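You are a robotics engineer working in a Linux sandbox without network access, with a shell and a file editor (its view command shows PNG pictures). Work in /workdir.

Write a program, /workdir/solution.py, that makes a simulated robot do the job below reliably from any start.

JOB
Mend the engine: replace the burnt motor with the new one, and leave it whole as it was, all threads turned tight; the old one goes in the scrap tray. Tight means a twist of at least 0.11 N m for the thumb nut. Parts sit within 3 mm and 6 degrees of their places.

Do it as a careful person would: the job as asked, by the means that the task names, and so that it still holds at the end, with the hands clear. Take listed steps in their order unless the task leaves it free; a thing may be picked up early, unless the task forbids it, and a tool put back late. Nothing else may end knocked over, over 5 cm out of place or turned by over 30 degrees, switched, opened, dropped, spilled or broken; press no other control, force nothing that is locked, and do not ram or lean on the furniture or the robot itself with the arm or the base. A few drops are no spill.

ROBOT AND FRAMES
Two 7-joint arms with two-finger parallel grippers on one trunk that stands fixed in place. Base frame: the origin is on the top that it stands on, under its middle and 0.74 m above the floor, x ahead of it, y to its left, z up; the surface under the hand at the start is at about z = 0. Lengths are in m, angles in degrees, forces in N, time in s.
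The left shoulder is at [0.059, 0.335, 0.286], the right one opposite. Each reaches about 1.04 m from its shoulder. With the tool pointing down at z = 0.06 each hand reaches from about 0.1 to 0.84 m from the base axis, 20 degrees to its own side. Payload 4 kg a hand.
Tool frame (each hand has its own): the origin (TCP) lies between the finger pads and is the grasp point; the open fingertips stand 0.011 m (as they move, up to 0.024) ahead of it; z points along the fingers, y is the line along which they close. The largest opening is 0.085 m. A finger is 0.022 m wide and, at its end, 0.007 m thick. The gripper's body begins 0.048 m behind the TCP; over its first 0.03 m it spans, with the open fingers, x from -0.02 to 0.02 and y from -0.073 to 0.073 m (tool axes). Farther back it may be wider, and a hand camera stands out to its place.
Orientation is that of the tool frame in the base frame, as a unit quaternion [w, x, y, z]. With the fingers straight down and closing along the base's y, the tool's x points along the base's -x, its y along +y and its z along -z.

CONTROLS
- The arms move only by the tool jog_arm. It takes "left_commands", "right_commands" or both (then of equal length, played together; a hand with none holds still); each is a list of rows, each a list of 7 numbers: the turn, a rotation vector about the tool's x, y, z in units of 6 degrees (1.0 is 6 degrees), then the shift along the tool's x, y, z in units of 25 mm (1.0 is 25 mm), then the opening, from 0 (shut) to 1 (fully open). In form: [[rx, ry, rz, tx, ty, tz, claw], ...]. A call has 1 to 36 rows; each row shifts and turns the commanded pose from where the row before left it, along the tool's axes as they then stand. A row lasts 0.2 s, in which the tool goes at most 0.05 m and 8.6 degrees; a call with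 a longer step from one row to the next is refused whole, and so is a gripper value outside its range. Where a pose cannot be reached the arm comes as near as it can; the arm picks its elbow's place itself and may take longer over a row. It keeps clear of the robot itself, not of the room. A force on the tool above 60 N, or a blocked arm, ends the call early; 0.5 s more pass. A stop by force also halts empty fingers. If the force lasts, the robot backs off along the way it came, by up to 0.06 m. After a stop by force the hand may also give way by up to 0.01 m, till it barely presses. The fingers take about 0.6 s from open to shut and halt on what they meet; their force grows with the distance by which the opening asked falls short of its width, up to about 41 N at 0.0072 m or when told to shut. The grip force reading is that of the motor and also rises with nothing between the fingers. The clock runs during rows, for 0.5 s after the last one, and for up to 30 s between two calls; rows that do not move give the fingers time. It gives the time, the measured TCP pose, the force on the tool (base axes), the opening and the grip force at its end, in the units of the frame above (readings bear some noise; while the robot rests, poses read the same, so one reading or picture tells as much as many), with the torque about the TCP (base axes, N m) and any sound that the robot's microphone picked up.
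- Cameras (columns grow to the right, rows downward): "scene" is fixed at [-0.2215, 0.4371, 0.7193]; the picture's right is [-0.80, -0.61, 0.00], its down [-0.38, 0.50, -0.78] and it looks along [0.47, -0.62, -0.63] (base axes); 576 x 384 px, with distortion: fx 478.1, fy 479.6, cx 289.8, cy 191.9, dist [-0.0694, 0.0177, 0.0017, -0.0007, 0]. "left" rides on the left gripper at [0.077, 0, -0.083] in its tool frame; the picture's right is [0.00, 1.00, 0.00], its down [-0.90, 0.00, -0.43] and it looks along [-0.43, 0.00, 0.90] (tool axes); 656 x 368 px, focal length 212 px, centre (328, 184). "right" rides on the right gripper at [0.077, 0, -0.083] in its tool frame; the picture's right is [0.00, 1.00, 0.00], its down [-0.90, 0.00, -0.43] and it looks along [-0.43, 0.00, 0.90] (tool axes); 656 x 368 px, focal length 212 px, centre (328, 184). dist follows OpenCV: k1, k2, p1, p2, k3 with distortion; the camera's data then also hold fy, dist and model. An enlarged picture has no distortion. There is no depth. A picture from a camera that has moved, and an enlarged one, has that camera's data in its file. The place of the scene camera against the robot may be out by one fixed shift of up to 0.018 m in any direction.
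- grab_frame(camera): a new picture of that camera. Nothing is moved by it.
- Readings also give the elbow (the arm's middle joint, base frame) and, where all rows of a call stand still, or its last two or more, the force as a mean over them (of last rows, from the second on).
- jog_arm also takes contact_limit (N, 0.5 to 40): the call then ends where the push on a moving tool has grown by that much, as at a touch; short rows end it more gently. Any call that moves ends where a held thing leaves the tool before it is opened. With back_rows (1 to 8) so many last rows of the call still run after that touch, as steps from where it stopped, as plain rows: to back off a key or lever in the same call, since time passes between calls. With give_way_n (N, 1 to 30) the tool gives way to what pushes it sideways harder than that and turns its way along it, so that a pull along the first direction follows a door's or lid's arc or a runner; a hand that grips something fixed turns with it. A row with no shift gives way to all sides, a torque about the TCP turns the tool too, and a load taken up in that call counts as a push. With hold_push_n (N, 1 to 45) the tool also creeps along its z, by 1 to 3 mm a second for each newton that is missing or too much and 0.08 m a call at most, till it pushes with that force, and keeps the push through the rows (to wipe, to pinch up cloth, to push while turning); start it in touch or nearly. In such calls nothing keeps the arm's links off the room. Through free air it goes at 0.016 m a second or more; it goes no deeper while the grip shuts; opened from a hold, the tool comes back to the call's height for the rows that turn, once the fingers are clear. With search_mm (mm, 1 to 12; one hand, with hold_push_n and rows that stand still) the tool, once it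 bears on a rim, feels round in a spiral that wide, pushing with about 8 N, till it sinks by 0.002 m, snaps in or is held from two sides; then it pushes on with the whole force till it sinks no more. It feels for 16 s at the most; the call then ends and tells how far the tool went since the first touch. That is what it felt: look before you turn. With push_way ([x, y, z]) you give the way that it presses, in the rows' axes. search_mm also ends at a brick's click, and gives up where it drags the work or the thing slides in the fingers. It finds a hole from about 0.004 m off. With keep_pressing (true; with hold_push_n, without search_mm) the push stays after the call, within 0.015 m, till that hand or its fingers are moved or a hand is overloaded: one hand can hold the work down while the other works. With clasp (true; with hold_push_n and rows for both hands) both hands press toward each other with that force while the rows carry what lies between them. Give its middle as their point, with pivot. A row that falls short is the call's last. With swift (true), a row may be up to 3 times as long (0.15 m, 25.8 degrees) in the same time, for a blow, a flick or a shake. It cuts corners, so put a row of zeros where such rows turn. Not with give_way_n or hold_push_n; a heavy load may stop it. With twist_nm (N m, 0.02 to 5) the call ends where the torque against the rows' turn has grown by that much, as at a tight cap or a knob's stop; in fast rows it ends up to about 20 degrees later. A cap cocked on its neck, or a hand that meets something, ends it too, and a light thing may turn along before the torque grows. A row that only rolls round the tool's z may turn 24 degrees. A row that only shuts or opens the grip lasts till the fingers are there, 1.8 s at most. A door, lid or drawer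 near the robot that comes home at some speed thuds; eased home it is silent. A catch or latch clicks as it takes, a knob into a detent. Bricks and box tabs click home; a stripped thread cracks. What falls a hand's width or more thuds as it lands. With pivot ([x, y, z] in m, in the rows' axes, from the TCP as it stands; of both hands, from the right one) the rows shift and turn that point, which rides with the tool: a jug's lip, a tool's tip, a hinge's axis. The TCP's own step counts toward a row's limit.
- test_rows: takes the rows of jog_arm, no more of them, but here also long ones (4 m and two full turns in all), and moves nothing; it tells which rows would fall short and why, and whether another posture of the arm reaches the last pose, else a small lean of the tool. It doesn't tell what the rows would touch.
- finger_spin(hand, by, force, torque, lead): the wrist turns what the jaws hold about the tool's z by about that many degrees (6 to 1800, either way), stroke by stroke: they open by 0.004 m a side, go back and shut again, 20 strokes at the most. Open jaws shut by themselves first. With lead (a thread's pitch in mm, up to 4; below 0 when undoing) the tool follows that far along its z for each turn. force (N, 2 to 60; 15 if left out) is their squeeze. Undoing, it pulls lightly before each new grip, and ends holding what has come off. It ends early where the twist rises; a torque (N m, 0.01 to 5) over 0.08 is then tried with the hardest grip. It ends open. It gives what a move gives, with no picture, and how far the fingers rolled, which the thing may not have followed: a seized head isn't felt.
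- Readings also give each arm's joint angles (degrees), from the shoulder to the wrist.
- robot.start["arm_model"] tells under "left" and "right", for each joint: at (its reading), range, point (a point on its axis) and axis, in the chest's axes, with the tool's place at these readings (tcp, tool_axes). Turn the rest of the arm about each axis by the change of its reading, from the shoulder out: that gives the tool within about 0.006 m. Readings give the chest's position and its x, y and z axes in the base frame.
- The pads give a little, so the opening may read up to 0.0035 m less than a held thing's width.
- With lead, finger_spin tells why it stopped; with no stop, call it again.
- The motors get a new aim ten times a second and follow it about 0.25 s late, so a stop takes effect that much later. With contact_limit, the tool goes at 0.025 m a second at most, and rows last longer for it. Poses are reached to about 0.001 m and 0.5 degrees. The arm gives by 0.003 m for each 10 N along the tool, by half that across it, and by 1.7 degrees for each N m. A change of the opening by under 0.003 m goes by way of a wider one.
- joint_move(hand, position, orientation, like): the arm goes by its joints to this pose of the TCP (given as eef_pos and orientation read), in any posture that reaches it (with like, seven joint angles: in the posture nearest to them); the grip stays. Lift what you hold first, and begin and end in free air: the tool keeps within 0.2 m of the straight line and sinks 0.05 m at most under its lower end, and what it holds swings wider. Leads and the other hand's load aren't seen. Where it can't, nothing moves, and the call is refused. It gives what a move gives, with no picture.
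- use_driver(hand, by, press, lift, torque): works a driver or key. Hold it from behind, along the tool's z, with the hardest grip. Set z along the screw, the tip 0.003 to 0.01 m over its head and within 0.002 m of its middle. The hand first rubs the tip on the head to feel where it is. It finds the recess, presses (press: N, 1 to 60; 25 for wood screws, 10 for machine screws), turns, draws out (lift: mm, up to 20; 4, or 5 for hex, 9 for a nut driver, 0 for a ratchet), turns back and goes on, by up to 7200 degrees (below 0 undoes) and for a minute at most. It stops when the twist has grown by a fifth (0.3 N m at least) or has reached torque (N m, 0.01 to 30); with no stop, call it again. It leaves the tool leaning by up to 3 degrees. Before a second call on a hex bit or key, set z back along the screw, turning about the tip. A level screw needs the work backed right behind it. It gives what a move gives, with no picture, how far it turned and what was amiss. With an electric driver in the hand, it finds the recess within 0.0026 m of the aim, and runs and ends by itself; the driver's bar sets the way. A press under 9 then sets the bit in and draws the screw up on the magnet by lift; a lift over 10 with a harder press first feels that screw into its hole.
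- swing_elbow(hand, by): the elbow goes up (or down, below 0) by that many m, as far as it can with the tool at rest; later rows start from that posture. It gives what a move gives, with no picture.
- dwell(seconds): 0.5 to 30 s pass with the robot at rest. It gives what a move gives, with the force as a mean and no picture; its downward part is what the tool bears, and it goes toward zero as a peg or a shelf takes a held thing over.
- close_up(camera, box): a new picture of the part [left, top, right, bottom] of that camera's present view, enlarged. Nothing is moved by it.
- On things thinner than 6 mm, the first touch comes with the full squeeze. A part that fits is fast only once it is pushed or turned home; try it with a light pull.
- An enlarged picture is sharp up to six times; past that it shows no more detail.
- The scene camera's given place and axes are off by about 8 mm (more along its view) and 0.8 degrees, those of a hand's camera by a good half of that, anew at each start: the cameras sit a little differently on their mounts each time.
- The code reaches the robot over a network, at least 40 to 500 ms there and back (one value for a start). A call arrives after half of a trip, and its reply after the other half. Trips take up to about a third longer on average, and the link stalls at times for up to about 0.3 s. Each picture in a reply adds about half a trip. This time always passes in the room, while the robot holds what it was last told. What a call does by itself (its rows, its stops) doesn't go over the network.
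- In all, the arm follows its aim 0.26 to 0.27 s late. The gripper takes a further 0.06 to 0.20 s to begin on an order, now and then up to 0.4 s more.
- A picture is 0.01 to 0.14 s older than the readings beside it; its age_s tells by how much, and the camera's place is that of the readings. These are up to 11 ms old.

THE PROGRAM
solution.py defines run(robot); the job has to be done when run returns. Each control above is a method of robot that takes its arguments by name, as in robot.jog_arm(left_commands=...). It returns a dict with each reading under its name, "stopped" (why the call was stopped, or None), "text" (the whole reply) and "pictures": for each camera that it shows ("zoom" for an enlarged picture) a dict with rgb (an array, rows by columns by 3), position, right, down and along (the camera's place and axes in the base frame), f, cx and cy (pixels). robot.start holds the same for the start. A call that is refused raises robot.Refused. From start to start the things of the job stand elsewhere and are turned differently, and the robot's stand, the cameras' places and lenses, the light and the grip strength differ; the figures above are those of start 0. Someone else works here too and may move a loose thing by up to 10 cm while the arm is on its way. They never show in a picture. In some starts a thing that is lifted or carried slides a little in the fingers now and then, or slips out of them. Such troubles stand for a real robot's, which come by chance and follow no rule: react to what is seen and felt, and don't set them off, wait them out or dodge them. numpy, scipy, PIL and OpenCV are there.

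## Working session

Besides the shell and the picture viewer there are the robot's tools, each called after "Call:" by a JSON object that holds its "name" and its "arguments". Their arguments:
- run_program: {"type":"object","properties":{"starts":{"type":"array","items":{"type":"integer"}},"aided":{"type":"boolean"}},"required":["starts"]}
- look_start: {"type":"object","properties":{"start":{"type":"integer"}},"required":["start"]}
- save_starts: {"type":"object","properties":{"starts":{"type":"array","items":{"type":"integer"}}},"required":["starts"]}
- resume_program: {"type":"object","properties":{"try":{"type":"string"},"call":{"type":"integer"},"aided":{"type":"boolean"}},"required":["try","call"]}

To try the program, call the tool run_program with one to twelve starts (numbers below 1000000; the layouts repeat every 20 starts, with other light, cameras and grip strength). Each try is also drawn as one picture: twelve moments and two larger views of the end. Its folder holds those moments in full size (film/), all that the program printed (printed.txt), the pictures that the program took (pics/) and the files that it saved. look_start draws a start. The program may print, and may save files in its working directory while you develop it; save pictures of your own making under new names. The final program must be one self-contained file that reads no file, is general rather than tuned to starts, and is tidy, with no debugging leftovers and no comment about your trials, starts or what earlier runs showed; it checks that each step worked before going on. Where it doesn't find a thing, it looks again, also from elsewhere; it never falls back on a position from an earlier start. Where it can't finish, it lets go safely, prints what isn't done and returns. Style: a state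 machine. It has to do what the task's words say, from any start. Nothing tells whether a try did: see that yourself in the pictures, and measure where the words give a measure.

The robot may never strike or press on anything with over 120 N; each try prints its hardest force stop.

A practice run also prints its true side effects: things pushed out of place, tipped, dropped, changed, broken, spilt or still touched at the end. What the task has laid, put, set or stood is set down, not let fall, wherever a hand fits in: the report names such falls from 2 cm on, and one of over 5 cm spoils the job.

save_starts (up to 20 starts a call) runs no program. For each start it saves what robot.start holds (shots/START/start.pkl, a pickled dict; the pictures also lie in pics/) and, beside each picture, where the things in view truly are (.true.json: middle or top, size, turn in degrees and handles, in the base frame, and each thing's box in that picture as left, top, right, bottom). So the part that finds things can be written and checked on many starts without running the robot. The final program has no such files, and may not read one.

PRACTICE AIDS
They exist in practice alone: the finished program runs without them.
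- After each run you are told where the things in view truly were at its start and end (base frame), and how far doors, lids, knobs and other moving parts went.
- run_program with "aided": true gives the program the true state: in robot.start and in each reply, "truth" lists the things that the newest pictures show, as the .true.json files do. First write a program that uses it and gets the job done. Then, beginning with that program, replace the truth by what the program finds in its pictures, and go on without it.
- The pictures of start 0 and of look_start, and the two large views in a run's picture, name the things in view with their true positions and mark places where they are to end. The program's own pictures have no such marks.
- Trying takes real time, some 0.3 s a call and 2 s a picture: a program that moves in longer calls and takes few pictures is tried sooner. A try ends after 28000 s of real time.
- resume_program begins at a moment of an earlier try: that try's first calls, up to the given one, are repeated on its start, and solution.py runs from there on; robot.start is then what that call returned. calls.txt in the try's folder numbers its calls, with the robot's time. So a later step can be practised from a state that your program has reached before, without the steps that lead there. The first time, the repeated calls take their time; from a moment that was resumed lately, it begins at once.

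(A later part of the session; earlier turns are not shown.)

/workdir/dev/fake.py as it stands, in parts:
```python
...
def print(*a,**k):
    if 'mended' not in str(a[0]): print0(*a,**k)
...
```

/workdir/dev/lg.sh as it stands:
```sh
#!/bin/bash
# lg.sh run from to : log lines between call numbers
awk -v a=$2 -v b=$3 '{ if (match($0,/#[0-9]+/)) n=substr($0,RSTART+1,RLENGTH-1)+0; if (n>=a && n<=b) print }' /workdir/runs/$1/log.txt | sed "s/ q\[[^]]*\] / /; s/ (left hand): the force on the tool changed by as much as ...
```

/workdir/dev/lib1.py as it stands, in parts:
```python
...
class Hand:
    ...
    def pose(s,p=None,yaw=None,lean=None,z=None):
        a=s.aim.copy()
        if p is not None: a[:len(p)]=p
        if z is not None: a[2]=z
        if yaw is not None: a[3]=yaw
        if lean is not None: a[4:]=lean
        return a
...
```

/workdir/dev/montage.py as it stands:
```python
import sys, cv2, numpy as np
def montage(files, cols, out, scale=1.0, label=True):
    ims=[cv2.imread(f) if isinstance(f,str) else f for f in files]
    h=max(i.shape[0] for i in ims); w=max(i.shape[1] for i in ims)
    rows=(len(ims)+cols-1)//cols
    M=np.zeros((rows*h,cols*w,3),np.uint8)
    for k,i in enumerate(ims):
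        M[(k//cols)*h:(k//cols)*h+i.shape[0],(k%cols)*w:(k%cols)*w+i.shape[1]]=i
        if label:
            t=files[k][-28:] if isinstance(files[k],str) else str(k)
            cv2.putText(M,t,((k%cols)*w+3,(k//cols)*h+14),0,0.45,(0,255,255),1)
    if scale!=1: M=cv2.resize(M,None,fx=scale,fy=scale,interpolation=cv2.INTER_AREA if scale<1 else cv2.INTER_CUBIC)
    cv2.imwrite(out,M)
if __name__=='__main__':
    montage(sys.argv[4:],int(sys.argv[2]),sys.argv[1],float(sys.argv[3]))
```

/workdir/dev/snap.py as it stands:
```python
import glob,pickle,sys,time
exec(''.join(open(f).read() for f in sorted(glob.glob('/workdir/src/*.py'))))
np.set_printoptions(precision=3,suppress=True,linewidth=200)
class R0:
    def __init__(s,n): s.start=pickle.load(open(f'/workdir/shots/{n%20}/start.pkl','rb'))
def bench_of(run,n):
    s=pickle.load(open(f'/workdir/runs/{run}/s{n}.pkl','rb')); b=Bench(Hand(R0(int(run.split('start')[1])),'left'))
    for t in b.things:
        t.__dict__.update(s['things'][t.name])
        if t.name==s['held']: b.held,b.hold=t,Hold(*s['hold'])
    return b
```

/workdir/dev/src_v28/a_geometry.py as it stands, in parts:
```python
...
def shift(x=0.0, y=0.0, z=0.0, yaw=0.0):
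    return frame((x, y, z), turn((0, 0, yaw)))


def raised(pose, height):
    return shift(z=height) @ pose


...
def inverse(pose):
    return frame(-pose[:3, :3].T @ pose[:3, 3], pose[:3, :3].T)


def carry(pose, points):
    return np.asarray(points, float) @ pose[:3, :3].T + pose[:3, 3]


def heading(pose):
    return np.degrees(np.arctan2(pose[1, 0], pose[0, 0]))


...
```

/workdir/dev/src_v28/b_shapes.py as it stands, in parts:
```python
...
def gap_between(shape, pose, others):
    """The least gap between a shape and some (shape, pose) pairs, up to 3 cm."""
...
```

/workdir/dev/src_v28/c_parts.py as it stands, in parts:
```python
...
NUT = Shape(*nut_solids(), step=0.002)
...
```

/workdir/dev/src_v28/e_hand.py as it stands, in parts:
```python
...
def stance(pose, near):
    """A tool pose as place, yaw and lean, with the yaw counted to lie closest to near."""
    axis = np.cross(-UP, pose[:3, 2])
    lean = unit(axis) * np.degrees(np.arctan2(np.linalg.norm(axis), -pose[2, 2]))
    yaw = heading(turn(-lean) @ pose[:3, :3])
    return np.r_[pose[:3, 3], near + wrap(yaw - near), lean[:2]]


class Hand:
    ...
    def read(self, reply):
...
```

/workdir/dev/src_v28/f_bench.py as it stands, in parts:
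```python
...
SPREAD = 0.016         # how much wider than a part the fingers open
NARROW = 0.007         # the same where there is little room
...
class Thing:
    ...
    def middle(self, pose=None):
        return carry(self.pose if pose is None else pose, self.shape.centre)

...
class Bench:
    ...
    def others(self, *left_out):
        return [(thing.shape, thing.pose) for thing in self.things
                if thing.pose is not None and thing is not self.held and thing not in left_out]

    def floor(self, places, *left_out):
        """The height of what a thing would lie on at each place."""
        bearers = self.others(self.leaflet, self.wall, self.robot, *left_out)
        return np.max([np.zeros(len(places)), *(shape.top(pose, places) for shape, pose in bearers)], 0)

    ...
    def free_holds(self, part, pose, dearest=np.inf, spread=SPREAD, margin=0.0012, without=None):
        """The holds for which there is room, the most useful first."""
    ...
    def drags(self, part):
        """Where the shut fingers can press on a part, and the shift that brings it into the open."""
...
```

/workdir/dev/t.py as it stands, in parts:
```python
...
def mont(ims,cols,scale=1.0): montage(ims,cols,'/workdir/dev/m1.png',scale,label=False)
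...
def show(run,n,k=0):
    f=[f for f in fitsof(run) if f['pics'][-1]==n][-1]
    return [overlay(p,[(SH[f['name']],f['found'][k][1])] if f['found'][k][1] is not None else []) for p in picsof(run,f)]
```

```bash
cd /workdir && cat src/a_geometry.py src/e_hand.py src/c_parts.py
```

```text
"""Replaces the burnt motor of a model engine with the new one.

The left hand does the work and finds everything with its own camera, by
matching simple 3-D shapes of the parts to the pictures.  Lengths are in
metres and angles in degrees; a pose is a 4 x 4 matrix in the base frame.
"""
from collections import Counter, namedtuple
from contextlib import suppress
from enum import Enum, auto
from functools import lru_cache
from itertools import islice, product

import cv2
import numpy as np
from scipy.optimize import least_squares
from scipy.spatial import cKDTree
from scipy.spatial.transform import Rotation

UP = np.array([0.0, 0.0, 1.0])


class Trouble(Exception):
    """A step did not work out."""


class Stuck(Trouble):
    """What the fingers hold is caught on something."""


class NoView(Trouble):
    """The camera cannot be brought to see a place."""


# ---------------------------------------------------------------- geometry

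def turn(vector):
    return Rotation.from_rotvec(np.radians(np.asarray(vector, float))).as_matrix()


def turn_of(matrix):
    return np.degrees(Rotation.from_matrix(matrix).as_rotvec())


def frame(place=(0, 0, 0), axes=np.eye(3)):
    pose = np.eye(4)
    pose[:3, :3], pose[:3, 3] = axes, place
    return pose


def shift(x=0.0, y=0.0, z=0.0, yaw=0.0):
    return frame((x, y, z), turn((0, 0, yaw)))


def raised(pose, height):
    return shift(z=height) @ pose


def twist(step):
    return frame(step[:3], turn(step[3:]))


def inverse(pose):
    return frame(-pose[:3, :3].T @ pose[:3, 3], pose[:3, :3].T)


def carry(pose, points):
    return np.asarray(points, float) @ pose[:3, :3].T + pose[:3, 3]


def heading(pose):
    return np.degrees(np.arctan2(pose[1, 0], pose[0, 0]))


def tilt(pose):
    return np.degrees(np.arccos(np.clip(pose[2, 2], -1, 1)))


def wrap(angle):
    return (angle + 180) % 360 - 180


def apart(a, b):
    """The distance and the angle between two poses."""
    step = inverse(a) @ b
    return np.linalg.norm(step[:3, 3]), np.linalg.norm(turn_of(step[:3, :3]))


def slid(pivot, before, after):
    """How far a thing has shifted at a pivot, and how far it has turned."""
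    return apart(pivot, after @ inverse(before) @ pivot)


def count_near(pose, poses, distance):
    return sum(apart(pose, other)[0] < distance and apart(pose, other)[1] < 8 for other in poses)


def unit(vectors):
    return vectors / np.maximum(np.linalg.norm(vectors, axis=-1, keepdims=True), 1e-12)



# -------------------------------------------------------------------- hand

WIDEST = 0.085
PITCH = 0.0008
DOWN = np.diag([1.0, -1.0, -1.0])


def pointing(place, yaw, lean=(0, 0)):
    """A tool pose: fingers down with the camera's side toward yaw, then leant over."""
    return frame(place, turn([*lean, 0]) @ turn([0, 0, yaw]) @ DOWN)


def stance(pose, near):
    """A tool pose as place, yaw and lean, with the yaw counted to lie closest to near."""
    axis = np.cross(-UP, pose[:3, 2])
    lean = unit(axis) * np.degrees(np.arctan2(np.linalg.norm(axis), -pose[2, 2]))
    yaw = heading(turn(-lean) @ pose[:3, :3])
    return np.r_[pose[:3, 3], near + wrap(yaw - near), lean[:2]]


class Hand:
    """One arm and its gripper."""

    def __init__(self, robot, side):
        self.robot, self.side = robot, side
        self.sign = 1 if side == 'left' else -1
        self.shoulder = np.array([0.06, 0.33 * self.sign, 0.286])
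        self.read(robot.start)
        self.width = min(self.opening, WIDEST)

    def read(self, reply):
        w, x, y, z = reply[self.side + '_orientation']
        self.pose = frame(reply[self.side + '_eef_pos'], Rotation.from_quat([x, y, z, w]).as_matrix())
        self.opening = reply[self.side + '_opening']
        self.joints = reply[self.side + '_joint angles']
        self.elbow = np.array(reply[self.side + '_elbow'])
        self.yaw = stance(self.pose, self.bearing(self.pose) - self.sign * self.joints[6])[3]
        return reply

    def to_wrist(self, pose):
        return carry(pose, (0, 0, -0.31)) - self.shoulder

    def bearing(self, pose):
        """The yaw at which the wrist is in the middle of its range."""
        x, y, _ = self.to_wrist(pose)
        return np.degrees(np.arctan2(y, x))

    def in_range(self, pose):
        return 0.255 < np.linalg.norm(self.to_wrist(pose)) < 0.715

    def handy(self, pose):
        """Whether the arm comes to a pose with its elbow up and its wrist not wound too far."""
        *_, yaw, lean_x, lean_y = stance(pose, 0)
        return self.in_range(pose) and abs(wrap(yaw - self.bearing(pose))) < 166 - np.hypot(lean_x, lean_y)

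    def course(self, goals, step=0.035, rate=7.5):
        """The poses, one for each row, that lead from here through the goals."""
        poses, here = [], stance(self.pose, self.yaw)
        for goal in goals:
            there = stance(goal, here[3])
            if abs(there[3] - self.bearing(goal)) > 183:
                there = stance(goal, self.bearing(goal))
            way = there - here
            count = max(np.linalg.norm(way[:3]) / step, (abs(way[3]) + np.hypot(*way[4:])) / rate)
            stops = np.linspace(here, there, 2 + int(count - 1e-6))[1:]
            poses += [pointing(stop[:3], stop[3], stop[4:]) for stop in stops]
            here = there
        return poses

    def row(self, rotation=(0, 0, 0), move=(0, 0, 0)):
        return [*(float(v) / 6 for v in rotation), *(float(v) / 0.025 for v in move),
                float(np.clip(self.width / WIDEST, 0, 1))]

    def rows(self, poses):
        steps = [inverse(a) @ b for a, b in zip([self.pose, *poses], poses)]
        return [self.row(turn_of(step[:3, :3]), step[:3, 3]) for step in steps]

    def call(self, control, **arguments):
        try:
            return getattr(self.robot, control)(**arguments)
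        except self.robot.Refused as refusal:
            raise Trouble(f'{control} was refused: {refusal}') from None

    def play(self, rows, **options):
        """Runs rows; gives the reason if they were stopped."""
        return self.read(self.call('jog_arm', **{self.side + '_commands': rows}, **options))['stopped']

    def go(self, *goals, step=0.035, **options):
        """Moves through the goals; gives the reason if the move was stopped."""
        while goals:
            poses = self.course(goals, step * 1.001, 7.51)
            stopped = self.play(self.rows(poses[:36]), **options)
            if stopped:
                return stopped
            goals = poses[36:]
        return None

    def reach(self, *goals, **options):
        """Moves through the goals and makes sure of having come to the last."""
        for _ in range(3):
            stopped = self.go(*goals, **options)
            distance, angle = apart(self.pose, goals[-1])
            if distance < 0.003 and angle < 1.5:
                return
            if stopped or distance > 0.03:
                break
            goals = goals[-1:]
        raise Trouble(f'the hand did not get there ({stopped or "out of reach"})')

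    def settle(self, goal, within=0.0007):
        for _ in range(4):
            distance, angle = apart(self.pose, goal)
            if distance < within and angle < 0.7:
                return
            self.go(goal)

    def can_reach(self, *goals):
        poses = self.course(goals, 0.08, 20)
        rows = self.rows(poses[::-1 - len(poses) // 37][::-1])
        with suppress(Trouble):
            return 'every row is in reach' in self.call('test_rows', **{self.side + '_commands': rows})['text']
        return False

    def raise_elbow(self):
        """Swings the elbow back up if it has drifted to one side."""
        aside = np.cross(unit(self.to_wrist(self.pose) * (1, 1, 0)), self.elbow - self.shoulder)[2]
        if abs(aside) > 0.1:
            with suppress(Trouble):
                self.read(self.call('swing_elbow', hand=self.side, by=0.3))

    def contorted(self):
        """Whether the shoulder, the upper arm or the forearm has got twisted round, which narrows the reach."""
        return any(np.abs(self.joints[:5:2]) > (150, 110, 110))

    def untwisting_pose(self):
        """A pose at which the upper arm stands upright, so that it can twist with the tool at rest."""
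        bearing = self.bearing(self.pose)
        place = self.shoulder + turn((0, 0, bearing))[:, 0] * 0.29
        return pointing((*place[:2], 0.28), bearing)

    def untwist(self):
        x, y, z, w = Rotation.from_matrix(self.pose[:3, :3]).as_quat()
        self.read(self.call('joint_move', hand=self.side, position=self.pose[:3, 3].tolist(),
                            orientation=[w, x, y, z], like=[-self.bearing(self.pose), 2, 0, 110, 0, 68, 0]))

    def grip(self, width):
        self.width = min(width, WIDEST)
        self.play([self.row()])

    def roll(self, angle, rate, lead=0.0, **options):
        """Rolls about the tool's z, following a thread; gives the angle that it went."""
        count = 1 + int(abs(angle) / rate - 1e-6)
        before = self.yaw
        self.play([self.row((0, 0, angle / count), (0, 0, lead * angle / 360 / count))] * count, **options)
        return abs(self.yaw - before)

    def feel_in(self):
        """Presses lightly and feels round for the place where the load sinks in."""
        self.play([self.row()] * 2, hold_push_n=8, search_mm=3)

    def tighten(self, torque):
        """Turns what lies between the fingers till it takes the torque; tells whether it did."""
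        reply = self.read(self.call('finger_spin', hand=self.side, by=120, force=20, torque=torque,
                                    lead=1000 * PITCH))
        self.width = min(self.opening, WIDEST)
        return 'rose to the torque' in reply['text']

# The engine's frame lies on the table midway between the two studs, with x toward
# the engine's front.  A part's frame lies in the middle of its foot.
STUD = 48
STUD_TIP = 0.115
NUT_TOPS = np.array([[-STUD, 0, 122], [STUD, 0, 122]]) / 1000


def stud_holes(radius):
    return [ring(radius, x, corners=14) for x in (-STUD, STUD)]


def nut_solids(x=0, z=0):
    return (Solid(ring(10.9, x), z + 6, z + 16, 'brass', holes=[ring(3, x, corners=12)], knurled=True),
            Solid(ring(7, x, corners=16), z, z + 6))


def stud_solids():
    return [Solid(ring(radius, x, corners=12), low, high, weight=weight) for x in (-STUD, STUD)
            for radius, low, high, weight in ((2.5, 43, 113.5, 2), (1.7, 113.5, 115, 1))]


def motor_shape(can, band, wheel):
    outline = oblong(-12, 12, 4, 26, 6.5)
    return Shape(box(-20, 20, -12, 12, 0, 3.5, can, weight=0.5),
                 Solid(outline, -18.2, 14, can, ALONG_X, weight=0.5),
                 Solid(outline, 14, 19, band, ALONG_X),
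                 Solid(ring(9, 0, 15), 21, 31, wheel, ALONG_X),
                 Solid(ring(4, 0, 15, 12), -32, -21, 'brown', ALONG_X, weight=0.5), step=0.002)


NUT = Shape(*nut_solids(), step=0.002)
NEW_MOTOR = motor_shape('grey', 'blue', 'brass')
BURNT_MOTOR = motor_shape('dark', 'dark', 'dark')
CLAMP = Shape(box(-56, 56, -12, 12, 10, 15, 'orange', 2, holes=stud_holes(3.25)),
              box(-56, -39, -12, 12, 0, 10, weight=0.3), box(39, 56, -12, 12, 0, 10, weight=0.3))
BALLAST = Shape(box(-58, 58, -17, 17, 0, 12, 'grey', 2, holes=stud_holes(3.25)))
CIRCUIT = Shape(box(-56, 56, -15, 15, 7, 9, 'green', 2, holes=stud_holes(3.25)),
                box(-9, 9, -9, 9, 9, 12, weight=0.5), box(-32, -18, -5, 5, 9, 11, weight=0.5),
                box(18, 32, -5, 5, 9, 11, weight=0.5), box(-54, 54, -12, 12, 0, 7, weight=0))
BODY = Shape(box(-86, 69.5, -21, 21, 0, 63, 'blue', holes=stud_holes(4.25)),
             box(-85, 69, -21.3, 21.3, 9, 12, 'brass', weight=0.5),
             box(-134.5, -86.5, -26, 26, 0, 77, 'blue', weight=0.6),
             box(-126.5, -94.5, -26.3, 26.3, 47.5, 71.5, 'dark', weight=0.6),
             box(-136, -85, -28, 28, 77, 81, 'grey', weight=0.4), step=0.004)
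NUT_PAIR = Shape(*nut_solids(-STUD, 106), *nut_solids(STUD, 106),
                 box(-86, 69.5, -21, 21, 60, 106, 'blue', weight=0), step=0.002)
ENGINE = Shape(*NUT_PAIR.solids[:4], box(-86, 69.5, -21, 21, 43, 106, 'blue'),
               box(-136, -85, -28, 28, 120, 124, 'grey'), step=0.004)
CHASSIS = Shape(box(-136.5, 73.5, -28, 28, 40, 43, 'dark'), box(-145, 82, -24, 24, 9, 40, weight=0),
                box(-24, 24, -16, 16, 43, 45.5, holes=[oblong(-20.5, 20.5, -12.5, 12.5)]), *stud_solids())
TRAY = Shape(box(-42, 42, -51, 51, 0, 4, 'red', weight=0.3),
             box(-45, -42, -54, 54, 0, 20), box(42, 45, -54, 54, 0, 20),
             box(-45, 45, -54, -51, 0, 20), box(-45, 45, 51, 54, 0, 20), step=0.005)
SERVICE_BOARD = Shape(box(-266, 204, -75, 75, 0, 9, 'wood', 3),
                      box(-113, 51, -38, 38, 9, 21, weight=0), step=0.008)
LEAFLET = Shape(Solid([[-96, 0], [96, 0], [96, 265], [92, 265]], -216, 216, axes=ALONG_X, weight=0),
                box(-216, 216, 0, 325, 0, 1, 'grey', axes=twist([0, -0.096, 0, 54.6, 0, 0])), step=0.012)
LEAFLET_ZONE = Shape(Solid([[-120, 0], [115, 0], [115, 285], [85, 285]], -238, 238, axes=ALONG_X, weight=0))
ENGINE_ZONE = Shape(box(-145, 85, -35, 35, 0, 175, weight=0))
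WALL = Shape(box(-700, 700, 540, 600, 0, 500, weight=0))
ROBOT_FOOT = Shape(Solid(ring(48), 0, 90, weight=0), box(-90, 52, -30, 30, 70, 120, weight=0),
                   box(-120, 25, -20, 20, 105, 500, weight=0),
                   Solid(ring(52, 60, 330), 0, 330, weight=0), Solid(ring(52, 60, -330), 0, 330, weight=0))


def fingertip(opening):
    """How far the fingertips stand ahead of the tool's origin."""
    return np.sqrt(0.0575 ** 2 - (opening / 2 - 0.0057) ** 2) - 0.033


def gripper(opening):
    """The hand's shape in the tool frame."""
    return gripper_shape(round(1000 * np.clip(opening, 0, 0.085)))


@lru_cache(None)
def gripper_shape(opening):
    half, end = opening / 2, 1000 * fingertip(opening / 1000)
    links = np.array([[half + 7, end - 12], [half, end - 38], [12, -60], [40, -66],
                      [half / 2 + 52, -48], [half + 15, end - 15]])
    return Shape(box(-11, 11, half, half + 7.5, end - 38, end, weight=0),
                 box(-11, 11, -half - 7.5, -half, end - 38, end, weight=0),
                 Solid(links, -17, 17, axes=ALONG_X, weight=0),
                 Solid(links[::-1] * (-1, 1), -17, 17, axes=ALONG_X, weight=0),
                 box(-30, 30, -43, 43, -90, -50, weight=0))


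WRIST = Shape(Solid(ring(46, corners=12), -330, -90, weight=0),
              box(30, 100, -24, 24, -130, -70, weight=0), box(30, 80, -48, 48, -195, -150, weight=0))
```

```bash
cd /workdir && cat > dev/x.py <<'E'
exec(open('/workdir/dev/t.py').read())
r='029_start40'
ims=show(r,838)+show(r,1021)+show(r,1092)
mont(ims,2,0.9)
E
python3 dev/x.py; grep -n "!!" runs/022_start40/log.txt | head -5;  dev/lg.sh 022_start40 520 560 170 | grep -v test_rows | head -5; cat dev/drops.py; cat dev/fake.py
```

```text
5:!! SURVEY: the hand did not get there (out of reach)
13:!! SURVEY: the hand did not get there (out of reach)
409:!! FIT, circuit board: it has slipped out of the fingers
837:!! FIT, front nut: the hand did not get there (stopped in row 26 (left hand): the held thing left the tool; the commanded pose is now the measured one)
864:!! PICK, front nut: the hand did not rise (stopped in row 2 (left hand): the force on the tool changed by as much as was asked; the commanded pose now lies on the row's line, as far along as the tool got)
 #520 914.8 l 16r w31 at [177.5 66.8 133.3] [-256. 0.2 -0.3] f[0.1, -0.7, -1.1] tz-0.01 o31.6 
 #521 915.6 l 1r w31 at [176.7 67.7 132. ] [-256.2 -0.1 0.4] f[-0.3, 0.0, 0.9] tz-0.03 o31.6 
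 #522 916.6 l 1r w15 at [177.4 68. 132.1] [-256. -0.3 0.2] f[2.1, 1.6, -0.2] tz0.0 o21.9 
 #523 919.6 l 23r w15 {tw: 0.08} at [176.7 69.9 131.5] [-55.9 0.2 0.3] f[0.9, -0.3, 0.3] tz-0.08 o21.1 stop 12 : the torque grew by the amount asked; 
TIGHTEN rear nut #523 t 919.6
DROPS = Counter(); RNG = None; CHANCE = 0.011
def STAGE(s, a):
    """practice only: opens the fingers in the middle of a carry"""
    global RNG
    if RNG is None: RNG = np.random.default_rng(int(abs(sum(s.start['left_joint angles'])) * 1000) + int(s.start['pictures']['scene']['rgb'].sum()) % 1000)
    part, rows = JOB.bench.held, a.get('left_commands')
    if not part or not rows or len(rows) < 3 or 'hold_push_n' in a or DROPS[part.name] >= 2 or sum(DROPS.values()) >= 7: return None
    if RNG.random() > (0.25 if 'contact_limit' not in a and len(rows) > 8 else 0.05): return None
    DROPS[part.name] += 1; k = RNG.integers(len(rows) - 1); wide = min(1, (JOB.hand.opening + 0.012) / WIDEST)
    new = [r[:6] + [wide if i >= k else r[6]] for i, r in enumerate(rows[:k + 5])]
    s.r.jog_arm(left_commands=new); s.calls += 1
    d = dict(s.r.jog_arm(left_commands=[[0] * 7])); d['stopped'] = 'staged: the held thing left the tool'
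    T = JOB.hand.pose
    for r in rows[:k + 1]: T = T @ frame(np.array(r[3:6]) * 0.025, turn(np.array(r[:3]) * 6))
    log('!! STAGED DROP', part.name, 'near', (T[:3, 3] * 1000).round())
    return d
import glob,json,pickle,sys,time,traceback
exec(''.join(open(f).read() for f in sorted(glob.glob('/workdir/src/*.py'))))
np.set_printoptions(precision=3,suppress=True,linewidth=200)
CAM=frame((0.077,0,-0.083),np.c_[(0,1,0),unit(np.array([-0.9026,0,-0.4304])),unit(np.array([-0.4304,0,0.9026]))])
class Fake:
    class Refused(Exception): pass
    def __init__(s,n,motor=None):
        st=pickle.load(open(f'/workdir/shots/{n}/start.pkl','rb')); s.start=st
        T={}
        for f in glob.glob(f'/workdir/shots/{n}/pics/*.true.json'):
            for t in json.load(open(f))['things']: T[t['name']]=t
        s.h={k:Hand(s,k) for k in ('left','right')}; s.t=0; s.open=0.085; s.held=None; s.hits=set(); s.pics=0
        b=s.b=Bench(s.h['left']); y0=0 if n in (5,7,15) else -0.05 if n in (2,4,6,8,9,11,12) else 0.05
        E=shift(0.18,y0-0.031,0,-90); b.chassis.pose=b.board.pose=b.wall.pose=E; b.tray.pose=E@shift(.149,0,.009)
        for p in (b.burnt,*b.stack[1:]): p.pose=b.home(p)
        t=T['engine leaflet']; b.leaflet.pose=shift(*t['centre'][:2],0,t['yaw'])
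        x,y,yaw,ti=motor or MOT[n]; c=np.array([[x,y,0.]])
        rest=b.motor.rests[1 if ti==90 else 3 if ti==180 else 0].pose
        b.motor.pose=shift(x,y,b.floor(c)[0],yaw)@rest
        if 5<ti<40:
            o=[shift(x,y,0,yaw)@b.motor.grounded(twist([0,0,0,*v])) for v in ((ti,0,0),(-ti,0,0),(0,ti,0),(0,-ti,0))]
            b.motor.pose=max(o,key=lambda p:gap_between(NEW_MOTOR,p,[(SERVICE_BOARD,E)]))
    def reply(s,stopped=None,**k):
        d=dict(stopped=stopped,time_s=s.t,text='every row is in reach rose to the torque',**k)
        for side,h in s.h.items():
            x,y,z,w=Rotation.from_matrix(h.pose[:3,:3]).as_quat()
            d.update({side+'_eef_pos':h.pose[:3,3].copy(),side+'_orientation':[w,x,y,z],side+'_opening':s.open if side=='left' else .085,side+'_elbow':h.shoulder+(0,0,.4),side+'_joint angles':[0]*6+[h.sign*(h.bearing(h.pose)-h.yaw)]})
        return d
    def joint_move(s,**k): return s.reply()
    def test_rows(s,**k): return s.reply()
    def finger_spin(s,**k): s.open=0.03; s.held=None; s.t+=10; return s.reply()
    def pic(s,box):
        P=s.h['left'].pose@CAM; k=656/(box[2]-box[0]); s.pics+=1
        return dict(rgb=np.full((368,656,3),128,np.uint8),position=P[:3,3],right=P[:3,0],down=P[:3,1],along=P[:3,2],f=211.5*k,cx=(328-box[0])*k,cy=(184-box[1])*k)
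    def grab_frame(s,camera): return s.reply(pictures={'left':s.pic([0,0,656,368])})
    def close_up(s,camera,box):
        assert box[0]>=0 and box[1]>=0 and box[2]<=656 and box[3]<=368,box
        return s.reply(pictures={'zoom':s.pic(box)})
    def fingers(s,w):
        h=s.h['left']; b=s.b
        if s.held and w>s.open+0.001:
            p=s.held; s.held=None
            if not b.on_engine(p):
                p.pose=b.laid(p,p.pose)
                if 60<tilt(p.pose)<85: p.pose=shift(*(p.middle()[:2]+p.pose[2,0]*p.pose[:2,0]*0.2),0,heading(p.pose))@p.rests[0].pose
        if s.held: return
        if w<s.open:
            for p in (*b.stack[::-1],b.burnt):
                if np.linalg.norm(p.middle()-h.pose[:3,3])>0.08: continue
                g=np.stack(np.meshgrid(np.linspace(-.011,.011,9),np.arange(-.042,.0421,.0005),np.linspace(-.01,fingertip(s.open)+0.001,12)),-1).reshape(-1,3)
                g=g[abs(g[:,1])<s.open/2+.001]; g=g[p.shape.gap(p.pose,carry(h.pose,g))<=1e-5]
                if len(g) and np.ptp(g[:,1])>max(w,0.003): s.open=np.ptp(g[:,1]); s.held=p; s.inh=inverse(h.pose)@p.pose; return
        s.open=w
    def jog_arm(s,contact_limit=None,twist_nm=None,hold_push_n=None,search_mm=None,**k):
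        (key,rows),=k.items(); side=key.split('_')[0]; h=s.h[side]; b=s.b; s.t+=0.8
        assert 1<=len(rows)<=36
        if side=='left' and s.held and DROP and s.held.name.startswith(DROP[0]) and not contact_limit and not twist_nm and len(rows)>3 and np.abs(rows)[:,3:5].max()>.1 and not getattr(s,'dropped',0):
            p=s.held; s.held=None; s.dropped=1; s.open=0; _,x,y,yaw,rot=DROP
            q=b.board.pose@shift(x,y,0,yaw)@p.grounded(twist([0,0,0,*rot])); p.pose=raised(q,b.floor(p.middle(q)[None],p)[0]); print('   dropped gap',round(gap_between(p.shape,raised(p.pose,.002),b.others(p)),4)); TRACE.append('DROP'); return s.reply('left the tool')
        if hold_push_n==6:
            p=min((b.burnt,*b.stack),key=lambda p:np.linalg.norm(p.middle()-h.pose[:3,3])); d=h.pose[:3,:3]@np.sum(rows,0)[3:6]*.025
            p.pose=b.laid(p,shift(*d)@p.pose); h.pose=shift(*d)@h.pose; return s.reply()
        if contact_limit==4 and not s.held and s.open<0.002: h.pose=raised(h.pose,np.sum(rows,0)[5]*-.025+.008); return s.reply('contact')
        for r in rows:
            r=np.array(r); step=np.r_[r[3:6]*.025,r[:3]*6]; roll=np.allclose(step[3:5],0) and np.allclose(step[:2],0)
            assert np.linalg.norm(step[:3])<=0.05 and np.linalg.norm(step[3:])<=(24 if roll else 8.6),r
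            if side=='left': s.fingers(r[6]*.085)
            s.t+=max(0.2,np.linalg.norm(step[:3])/0.025 if contact_limit else 0)
            new=h.pose@twist(step); p=s.held if side=='left' else None
            if p in b.nuts and b.on_engine(p) and p.pose[2,3]<0.1125:
                if abs(step[5])>5:
                    p.turns=max(p.turns+step[5]/360,0)
                    if p.turns>6.1 and twist_nm: p.turns=6.1; return s.reply('twist')
                    h.pose=new; h.yaw=stance(new,h.yaw)[3]; p.pose=p.pose.copy(); p.pose[2,3]=0.106+(6.1-p.turns)*PITCH; s.inh=inverse(new)@p.pose; continue
                if p.turns>0:
                    if contact_limit: return s.reply('contact')
                    p=None
            stop=None
            if p:
                q=new@s.inh
                if b.on_engine(p) and np.linalg.norm((b.home(p)-q)[:2,3])<0.003: low=p.home[2,3]+(0.0049 if p in b.nuts else 0)-q[2,3]
                else: low=b.floor(p.middle(q)[None],p)[0]-p.shape.lowest(q)
                if low>0.0002 and new[2,3]<h.pose[2,3] and contact_limit: new=raised(new,low); stop='contact'
                p.pose=new@s.inh
                if not b.on_engine(p) and gap_between(p.shape,p.pose,b.others(p))<-0.002: s.hits.add(('load',p.name))
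            h.pose=new; h.yaw=stance(new,h.yaw)[3]
            if side=='left':
                if b.hand_room(new,s.open,b.others(s.held))<-0.002: s.hits.add(('hand',JOB.part and JOB.part.name))
                if abs(h.yaw-h.bearing(new))>190 or not 0.243<np.linalg.norm(h.to_wrist(new))<0.73: s.hits.add(('range',JOB.part and JOB.part.name))
            if stop: return s.reply(stop)
        return s.reply()
MOT={0:(.271,.145,155,15),1:(.289,.201,94,90),2:(.287,.147,74,90),3:(.275,.119,138,14),4:(.114,.183,-136,0),5:(.192,.224,-173,0),6:(.138,.149,-74,0),7:(.247,.286,-49,0),8:(.092,.116,61,19),9:(.245,.168,82,0),10:(.303,.145,76,0),11:(.282,.128,90,90),12:(.297,-.012,-126,0),13:(.267,.09,154,18),14:(.103,.188,-40,0),15:(.123,.187,18,0),16:(.314,.027,-87,0),17:(.07,.022,81,90),18:(.05,.1,-132,0),19:(.147,.247,109,0)}
def best_of(shape,guesses,pictures,freedom,blur=0,keep=0,tries=0,pivot=None):
    if shape in (ENGINE,NUT_PAIR): return [(0.8,R.b.chassis.pose)]
    G=[g for g in guesses if len(g)]
    if not G: return []
    G=np.vstack(G)[:,:3,3]; c=[t for t in R.b.things if t.shape is shape]
    t=min(c,key=lambda t:np.linalg.norm(G-t.pose[:3,3],axis=1).min())
    if shape is NUT and tilt(t.pose)<5:
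        g=[g for g in guesses if len(g)][0][0]
        return [(0.8 if np.linalg.norm(G-t.pose[:3,3],axis=1).min()<0.02 else 0.1,t.pose@shift(yaw=heading(g)-heading(t.pose)))]
    vis=np.mean([p.clear(carry(t.pose,shape.points)).mean() for p in pictures])
    if vis<0.15 and VERB: print('   poor view',t.name,round(vis,2))
    return [(0.8 if np.linalg.norm(G-t.pose[:3,3],axis=1).min()<0.02 else 0.1,t.pose)]
def locate(self,thing,places,pictures,*a):
    t=next(t for t in R.b.things if t.name==thing.name); return [(0.8,t.pose)]
Worker.locate=locate
def refine(shape,pose,*a,**k): return pose
Picture.likeness=lambda s,c:np.ones((368,656),np.float32)
def sightings(self,thing,picture,centre,radius):
    t=next(t for t in R.b.things if t.name==thing.name); picture.blockers=picture.own_blockers+self.bench.others(thing)
    return [t.pose] if np.linalg.norm(t.middle()-centre)<radius and picture.clear(t.middle()[None])[0] else []
Worker.sightings=sightings
print0=print
def print(*a,**k):
    if 'mended' not in str(a[0]): print0(*a,**k)
_step=Job.step
def step(self,state):
    t=time.time(); t0=R.t; r=_step(self,state)
    if state is not State.PLAN:
        TRACE.append(state.name[:3]+':'+(self.part.name[:3] if self.part else ''))
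        if VERB or time.time()-t>4: print(f'  {state.name} {self.part and self.part.name} -> {r.name} cpu {time.time()-t:.1f} robot {R.t-t0:.0f} hand',stance(self.hand.pose,self.hand.yaw),self.bench.held and (self.bench.hold.width,self.bench.hold.ready))
    return r
Job.step=step
VERB='-v' in sys.argv
if __name__=='__main__':
  for a in sys.argv[1:]:
    if a=='-v': continue
    v=eval(a); n,m=(v,None) if isinstance(v,int) else (v[0],v[1:]); DROP=None
    if m and isinstance(m[0],str): DROP,m=m,None
    R=Fake(n,m); JOB=Job(R); TRACE=[]; t=time.time()
    try: JOB.run()
    except Exception: traceback.print_exc()
    print(a,'robot',round(R.t),'cpu',round(time.time()-t),'pics',R.pics,'hits',R.hits,[p.name for p in R.b.stack if not R.b.at_home(p)],R.b.in_tray(R.b.burnt),' '.join(x for x in TRACE if (DROP[0][:3] if DROP else 'new') in x or x[:3] in('DRO','MAK')),flush=True)
```

View /workdir/dev/m1.png

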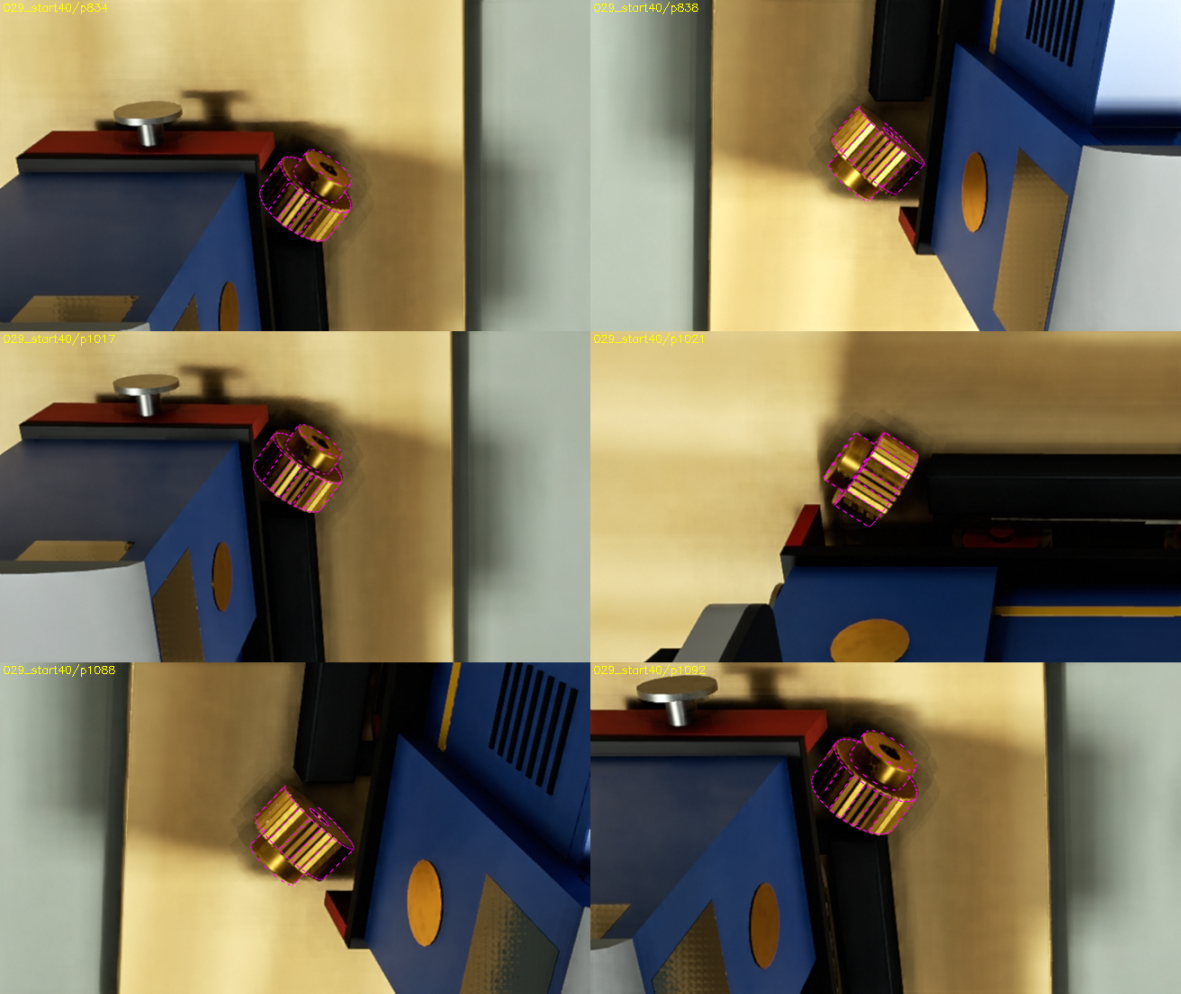

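```bash
cd /workdir && sed -n 826,868p runs/022_start40/log.txt | grep -v test_rows | sed "s/ q\[[^]]*\] / /; s/ cpu.*//" | cut -c1-230; cat src/b_shapes.py | sed -n 1,168p
```

```text
    #812 1540.5 l 10r w85  at [150.   54.4 281.3] [-72.2  -0.2   0.3] f[-0.2, -0.3, 0.2] tz0.01 o85.3 
    #813 1548.0 JOINT_MOVE [0.1503, 0.0544, 0.2809] [35.0, 0.8, -36.2, 111.0, 0.1, 68.3, 0.7] None
    #816 1552.2 l 16r w38  at [468.3 378.  110.9] [-90.2  -0.4   0.2] f[0.6, 0.6, 0.4] tz-0.02 o37.7 
  FIT confirm front nut pics [817] n 110 marks [0.73, 0.73, 0.73] [467.9 380.5   8. ] yaw -89.7 tilt 0.1 | ERR [-1.1  0.5 -0. ] true yaw 71.0 tilt 0
    #818 1556.5 l 17r w38 {'contact_limit': 6} at [468.9 382.7  26.3] [-89.5   0.1  -0.2] f[0.5, 0.3, -0.4] tz0.01 o37.7 
    #819 1557.3 l 1r w38  at [468.3 380.1  26.9] [-90.2  -0.   -0.2] f[0.4, -1.1, 0.1] tz0.02 o37.7 
    #820 1558.3 l 1r w0  at [468.3 380.4  27. ] [-90.2  -0.   -0.2] f[0.9, 0.6, -0.4] tz0.01 o21.6 
    #821 1559.5 l 3r w0 {'contact_limit': 7} at [468.4 380.3  42.4] [-90.2  -0.   -0.3] f[0.2, 0.5, -0.5] tz0.0 o21.6 
  HOLD 0.022 True [ 0.1  0.  27. ] [ 0.  0. -0.]
FIT front nut #821 t 1559.5
    #823 1566.1 l 27r w0  at [216.3  56.4 164.6] [79.9  0.1  0.1] f[-0.1, 0.0, 0.2] tz0.0 o0.0 stopped in row 26 (left hand): the held thing left the tool;  heard: thud
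!! FIT, front nut: the hand did not get there (stopped in row 26 (left hand): the held thing left the tool; the commanded pose is now the measured one)
RECOVER front nut #823 t 1566.1
    #824 1566.9 l 1r w0  at [216.9  57.5 164.7] [79.9  0.2 -0. ] f[0.0, -0.8, 0.8] tz-0.02 o0.0 
    #825 1569.3 l 9r w0 {'contact_limit': 7} at [217.2  56.8 210.7] [79.9  0.2 -0. ] f[0.0, 0.0, 0.2] tz-0.02 o0.0 
FIND front nut #825 t 1569.3
    #828 1570.6 l 2r w85  at [268.2  58.3 238.8] [-269.7   -0.2   -0. ] f[0.3, 0.8, 0.0] tz-0.03 o85.4 
  FIT locate front nut pics [829] n 368460 marks [0.56, 0.54, 0.53, 0.47] [180.9  71.8 130.4] yaw -47.6 tilt 180.0 | ERR [ 3.9  2.8 16.4] true yaw 118.0 tilt 0
  FIT locate front nut pics [829] n 4 marks [0.84, 0.66] [175.9  68.1 113.3] yaw -89.8 tilt 2.0 | ERR [-1.1 -0.9 -0.7] true yaw 118.0 tilt 0
  FIT locate front nut pics [829] n 4 marks [0.0] [176.4 -27.1 118.2] yaw -89.8 tilt 0.3 | ERR [ -0.6 -96.1   4.2] true yaw 118.0 tilt 0
    #832 1575.1 l 2r w85  at [225.   67.6 225.1] [-269.8    0.    -0.2] f[-0.4, -0.8, -0.9] tz0.03 o85.4 
    #836 1581.0 l 24r w85  at [225.2  69.1 221.3] [-89.7   0.1   0.1] f[-0.2, -0.6, 0.4] tz0.01 o85.4 
  FIT locate front nut pics [833, 837] n 6570 marks [0.57, 0.55, 0.34, 0.22] [176.8  68.8 120.8] yaw 11.8 tilt 179.7 | ERR [-0.2 -0.2  6.8] true yaw 118.0 tilt 0
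  FIT locate front nut pics [833, 837] n 4 marks [0.58, 0.58] [176.9  68.8 114.8] yaw -90.4 tilt 0.3 | ERR [-0.1 -0.2  0.8] true yaw 118.0 tilt 0
MEASURE front nut #837 t 1581.0
    #840 1583.2 l 2r w85  at [226.3  20.1 193. ] [-89.7   0.3   0. ] f[-0.4, 0.2, 0.4] tz-0.01 o85.4 
    #844 1584.8 l 3r w85  at [126.   19.4 196.2] [-89.8   0.1  -0.1] f[-0.2, -0.2, 0.0] tz-0.02 o85.4 
    #845 1585.6 l 1r w85  at [125.9  21.6 193.1] [-89.8  -0.4   0.1] f[-0.7, -0.2, 0.8] tz0.02 o85.4 
  FIT confirm chassis pics [841, 846] n 76 marks [0.63, 0.22, 0.21] [176.2  51.6  62.9] yaw -90.1 tilt 0.3 | ERR [-0.8 -0.4  0.9] true yaw -90.0 tilt 0
  FIT confirm front nut pics [841, 846] n 26 marks [0.46, 0.21, 0.21] [176.3  68.6 114.2] yaw -90.8 tilt 1.0 | ERR [-0.7 -0.4  0.2] true yaw 118.0 tilt 0
PICK front nut #846 t 1585.6
    #849 1587.8 l 3r w38  at [177.1  71.4 177.3] [-90.9  -1.    0.3] f[0.2, 1.0, 0.1] tz0.0 o37.3 
  FIT confirm front nut pics [850] n 110 marks [0.46, 0.41, 0.41] [176.5  68.9 114.2] yaw -90.6 tilt 1.1 | ERR [-0.5 -0.1  0.2] true yaw 118.0 tilt 0
    #851 1590.5 l 9r w38 {'contact_limit': 6} at [177.6  67.6 130.8] [-90.4  -0.8   0.2] f[0.8, 0.1, 0.1] tz0.0 o37.3 
    #852 1591.3 l 1r w38  at [175.7  68.8 133. ] [-90.4  -1.4   0.2] f[-0.3, -0.2, 0.1] tz0.03 o37.3 
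    #853 1592.1 l 1r w38  at [176.6  70.1 132.5] [-90.7  -1.    0.2] f[0.2, 0.3, 0.8] tz0.02 o37.3 
    #854 1593.3 l 1r w0  at [177.   70.1 132.5] [-90.6  -1.1   0.2] f[2.0, 0.3, 0.7] tz0.04 o22.2 
    #855 1594.3 l 6r w0 {'contact_limit': 7} at [176.9  70.1 133.2] [-90.6  -1.1   0.2] f[0.4, -0.1, 2.1] tz0.05 o22.2 stopped in row 2 (left hand): the force on the tool changed by as much as was asked; the commanded pose now lie
!! PICK, front nut: the hand did not rise (stopped in row 2 (left hand): the force on the tool changed by as much as was asked; the commanded pose now lies on the row's line, as far along as the tool got)
  HOLD 0.022 True [-0.9  0.  26.3] [ 0.  0. -0.]
RECOVER front nut #855 t 1594.3
    #856 1595.2 l 1r w0  at [176.9  70.1 133.1] [-90.6  -1.1   0.2] f[-0.2, 0.4, 1.8] tz0.07 o22.2 
    #857 1596.2 l 6r w0 {'contact_limit': 7} at [176.6  70.7 134.5] [-90.6  -1.1   0.2] f[1.2, 2.2, 3.5] tz0.02 o22.2 stopped in row 2 (left hand): the force on the tool changed by as much as was asked; the commanded pose now lies

# ------------------------------------------------------------------ shapes

def ring(radius, x=0.0, y=0.0, corners=20):
    angles = np.arange(corners) * 2 * np.pi / corners
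    return np.c_[x + radius * np.cos(angles), y + radius * np.sin(angles)]


def oblong(x0, x1, y0, y1, radius=0.0):
    if not radius:
        return np.array([[x1, y1], [x0, y1], [x0, y0], [x1, y0]], float)
    centres = oblong(x0 + radius, x1 - radius, y0 + radius, y1 - radius)
    angles = np.radians(np.arange(4)[:, None] * 90 + np.arange(0, 91, 22.5))
    arcs = centres[:, None] + radius * np.stack([np.cos(angles), np.sin(angles)], -1)
    return arcs.reshape(-1, 2)


SHARP, OUTLINE, KNURL = range(3)    # kinds of edges: a corner, a round side's outline, fine ribs
ALONG_X = frame(axes=np.array([[0, 0, 1], [1, 0, 0], [0, 1, 0]], float))


class Solid:
    """A convex outline (mm), drawn out from low to high along the z of its frame."""

    def __init__(self, outline, low, high, colour=None, axes=np.eye(4), holes=(), weight=1.0, knurled=False):
        self.outline = np.asarray(outline, float) / 1000
        self.low, self.high = low / 1000, high / 1000
        self.holes = [np.asarray(hole, float) / 1000 for hole in holes]
        self.colour, self.axes, self.weight, self.knurled = colour, axes, weight, knurled
        along = unit(np.roll(self.outline, -1, 0) - self.outline)
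        self.sides = np.c_[along[:, 1], -along[:, 0], np.zeros(len(along))]
        normals = np.vstack([self.sides, UP, -UP])
        offsets = np.r_[(self.sides[:, :2] * self.outline).sum(1), self.high, -self.low]
        self.normals = normals @ axes[:3, :3].T
        self.offsets = offsets + self.normals @ axes[:3, 3]

    def gap(self, points):
        """How far the points lie outside; below zero inside."""
        return (points @ self.normals.T - self.offsets).max(-1)

    def hides(self, points, eye):
        """Whether the solid stands between each point and the eye."""
        depth = points @ self.normals.T - self.offsets + 0.0004
        rate = (eye - points) @ self.normals.T
        at = -depth / np.where(abs(rate) < 1e-12, 1e-12, rate)
        enters = np.where(rate < -1e-12, at, 0).max(1)
        leaves = np.where(rate >= -1e-12, at, 1).min(1)
        return np.maximum(enters, 0) < np.minimum(leaves, 1)

    def wire(self, step):
        """Points on the corners and along the edges."""
        rim = np.vstack([np.linspace(a, b, 1 + int(np.linalg.norm(b - a) / step), endpoint=False)
                         for a, b in zip(self.outline, np.roll(self.outline, -1, 0))])
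        levels = np.linspace(self.low, self.high, 2 + int((self.high - self.low) / step))
        corners = self.outline[::1 + len(self.outline) // 9]
        return carry(self.axes, [(*point, z) for z in levels[[0, -1]] for point in rim]
                     + [(*point, z) for z in levels[1:-1] for point in corners])

    def edges(self, step):
        """Rows of: point, direction, the two faces' normals, kind, weight."""
        rows = []

        def line(a, b, first, second, kind=SHARP, weight=1.0):
            length = np.linalg.norm(b - a)
            count = max(1, round(length / step))
            for k in range(count):
                rows.append([*(a + (b - a) * (k + 0.5) / count), *unit(b - a), *first, *second,
                             kind, weight * self.weight * min(1.0, 2 * length / count / step)])

        for k, corner in enumerate(self.outline):
            following = self.outline[(k + 1) % len(self.outline)]
            for level, face in ((self.high, UP), (self.low, -UP)):
                line(np.r_[corner, level], np.r_[following, level], face, self.sides[k])
            upright = np.r_[corner, self.low], np.r_[corner, self.high], self.sides[k - 1], self.sides[k]
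            line(*upright, OUTLINE if self.sides[k - 1] @ self.sides[k] > 0.7 else SHARP)
            if self.knurled:
                line(*upright, KNURL)
        for hole in self.holes:
            for a, b in zip(hole, np.roll(hole, -1, 0)):
                for level, face in ((self.high, UP), (self.low, -UP)):
                    line(np.r_[a, level], np.r_[b, level], face, face, weight=1.5)
        return self.placed(np.array(rows), 4)

    def faces(self, step):
        """Rows of: point, normal."""
        rows = []
        least, most = self.outline.min(0), self.outline.max(0)
        grid = [np.linspace(a, b, 2 * max(2, round((b - a) / step)) + 1)[1::2]
                for a, b in zip([*least, self.low], [*most, self.high])]
        for point in ((x, y) for x in grid[0] for y in grid[1]):
            inside = (self.sides[:, :2] * (point - self.outline)).sum(1).max() < -0.0008
            if inside and not any(np.all(abs(point - h.mean(0)) < np.ptp(h, axis=0) / 2 + 0.001)
                                  for h in self.holes):
                rows += [[*point, self.high, *UP], [*point, self.low, *-UP]]
        loop = np.vstack([self.outline, self.outline[:1]])
        way = np.r_[0, np.cumsum(np.linalg.norm(np.diff(loop, axis=0), axis=1))]
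        for at in np.arange(step / 2, way[-1], step):
            point = [np.interp(at, way, loop[:, k]) for k in (0, 1)]
            rows += [[*point, z, *self.sides[np.searchsorted(way, at) - 1]] for z in grid[2]]
        return self.placed(np.array(rows), 2)

    def placed(self, rows, triples):
        for k in range(0, 3 * triples, 3):
            rows[:, k:k + 3] = rows[:, k:k + 3] @ self.axes[:3, :3].T
        rows[:, :3] += self.axes[:3, 3]
        return rows


def box(x0, x1, y0, y1, z0, z1, colour=None, radius=0.0, **more):
    return Solid(oblong(x0, x1, y0, y1, radius), z0, z1, colour, **more)


class Shape:
    """Solids that make up a thing, with points on its edges and on its coloured faces."""

    def __init__(self, *solids, step=0.003):
        self.solids = solids
        edges = [self.outer(s, s.edges(step)) for s in solids if s.weight]
        self.edges = np.vstack(edges) if edges else np.zeros((0, 14))
        faces = [(s.colour, self.outer(s, s.faces(1.6 * step))) for s in solids if s.colour]
        self.faces = np.vstack([rows for _, rows in faces]) if faces else np.zeros((0, 6))
        self.colours = np.array([colour for colour, rows in faces for _ in rows])
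        self.points = np.vstack([solid.wire(0.012) for solid in solids])
        self.centre = (self.points.min(0) + self.points.max(0)) / 2
        self.radius = np.linalg.norm(self.points - self.centre, axis=1).max()

    def outer(self, solid, rows):
        """The rows whose points are not buried in another solid."""
        keep = np.ones(len(rows), bool)
        for other in self.solids:
            if other is not solid:
                keep &= other.gap(rows[:, :3]) > -0.0002
        return rows[keep]

    def gap(self, pose, points):
        local = carry(inverse(pose), points)
        return np.min([solid.gap(local) for solid in self.solids], 0)

    def top(self, pose, places):
        """The height of the shape's upper side over each place, or zero."""
        heights = np.zeros(len(places))
        for solid in self.solids:
            normals = solid.normals @ pose[:3, :3].T
            rest = solid.offsets + normals @ pose[:3, 3] - places[:, :2] @ normals[:, :2].T
            upward = normals[:, 2] > 0.05
            height = (rest[:, upward] / normals[upward, 2]).min(1)
            inside = (height[:, None] * normals[:, 2] <= rest + 1e-6).all(1)
            heights = np.maximum(heights, height * inside)
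        return heights

    def lowest(self, pose):
        return (self.points @ pose[2, :3]).min() + pose[2, 3]

    def hides(self, pose, points, eye):
        back = inverse(pose)
        local, eye = carry(back, points), carry(back, eye)
        return np.any([solid.hides(local, eye) for solid in self.solids], 0)



def gap_between(shape, pose, others):
    """The least gap between a shape and some (shape, pose) pairs, up to 3 cm."""
    points, least = carry(pose, shape.points), 0.03
    for other, place in others:
        theirs = carry(place, other.points)
        if max((points.min(0) - theirs.max(0)).max(), (theirs.min(0) - points.max(0)).max()) < least:
            least = min(least, other.gap(place, points).min(), shape.gap(pose, theirs).min())
    return least
```

```bash
cd /workdir && cat > dev/nutcov.py <<'E'
exec(open('/workdir/dev/snap.py').read())
b=bench_of('029_start40',967); nut=b.nuts[0]
def how(b,nut):
    for k,(sp,m) in enumerate(((SPREAD,0.0012),(NARROW,0.0005))):
        h=next(b.free_holds(nut,nut.pose,spread=sp,margin=m),None)
        if h: return 'ab'[k],h
    if next(b.drags(nut),None): return 'd',None
    h=next(b.free_holds(nut,nut.pose,spread=NARROW,margin=-0.004),None)
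    return ('f' if h else 'X'),h
t=time.time(); k,h=how(b,nut); print(k,h and (stance(nut.pose@h.tool,0),h.width),time.time()-t, nut.pose)
rng=np.random.default_rng(int(sys.argv[1])); C=Counter()
for i in range(int(sys.argv[2])):
    while True:
        kind=rng.integers(3); rest=nut.rests[(0,1,-1)[kind]].pose
        q=b.board.pose@shift(rng.uniform(-.17,.11),rng.uniform(-.06,.06),0,rng.uniform(0,360))@rest
        z=b.floor(nut.middle(q)[None],nut,b.chassis,*b.stack)[0]; q=raised(q,z)
        if gap_between(NUT,raised(q,0.001),b.others(nut))>=0: break
    nut.pose=q; t=time.time(); k,h=how(b,nut); C[kind,k]+=1
    if k in 'fX': print('  ',k,kind,carry(inverse(b.board.pose),nut.middle()),round(heading(inverse(b.board.pose)@q)),round(time.time()-t,1))
print(sorted(C.items()))
E
(OMP_NUM_THREADS=1 timeout 500 python3 dev/nutcov.py 0 60 > dev/o1.txt 2>&1 &) ; OMP_NUM_THREADS=1 timeout 500 python3 dev/nutcov.py 1 60; sleep 5; cat dev/o1.txt
```

```text
(no output)
```

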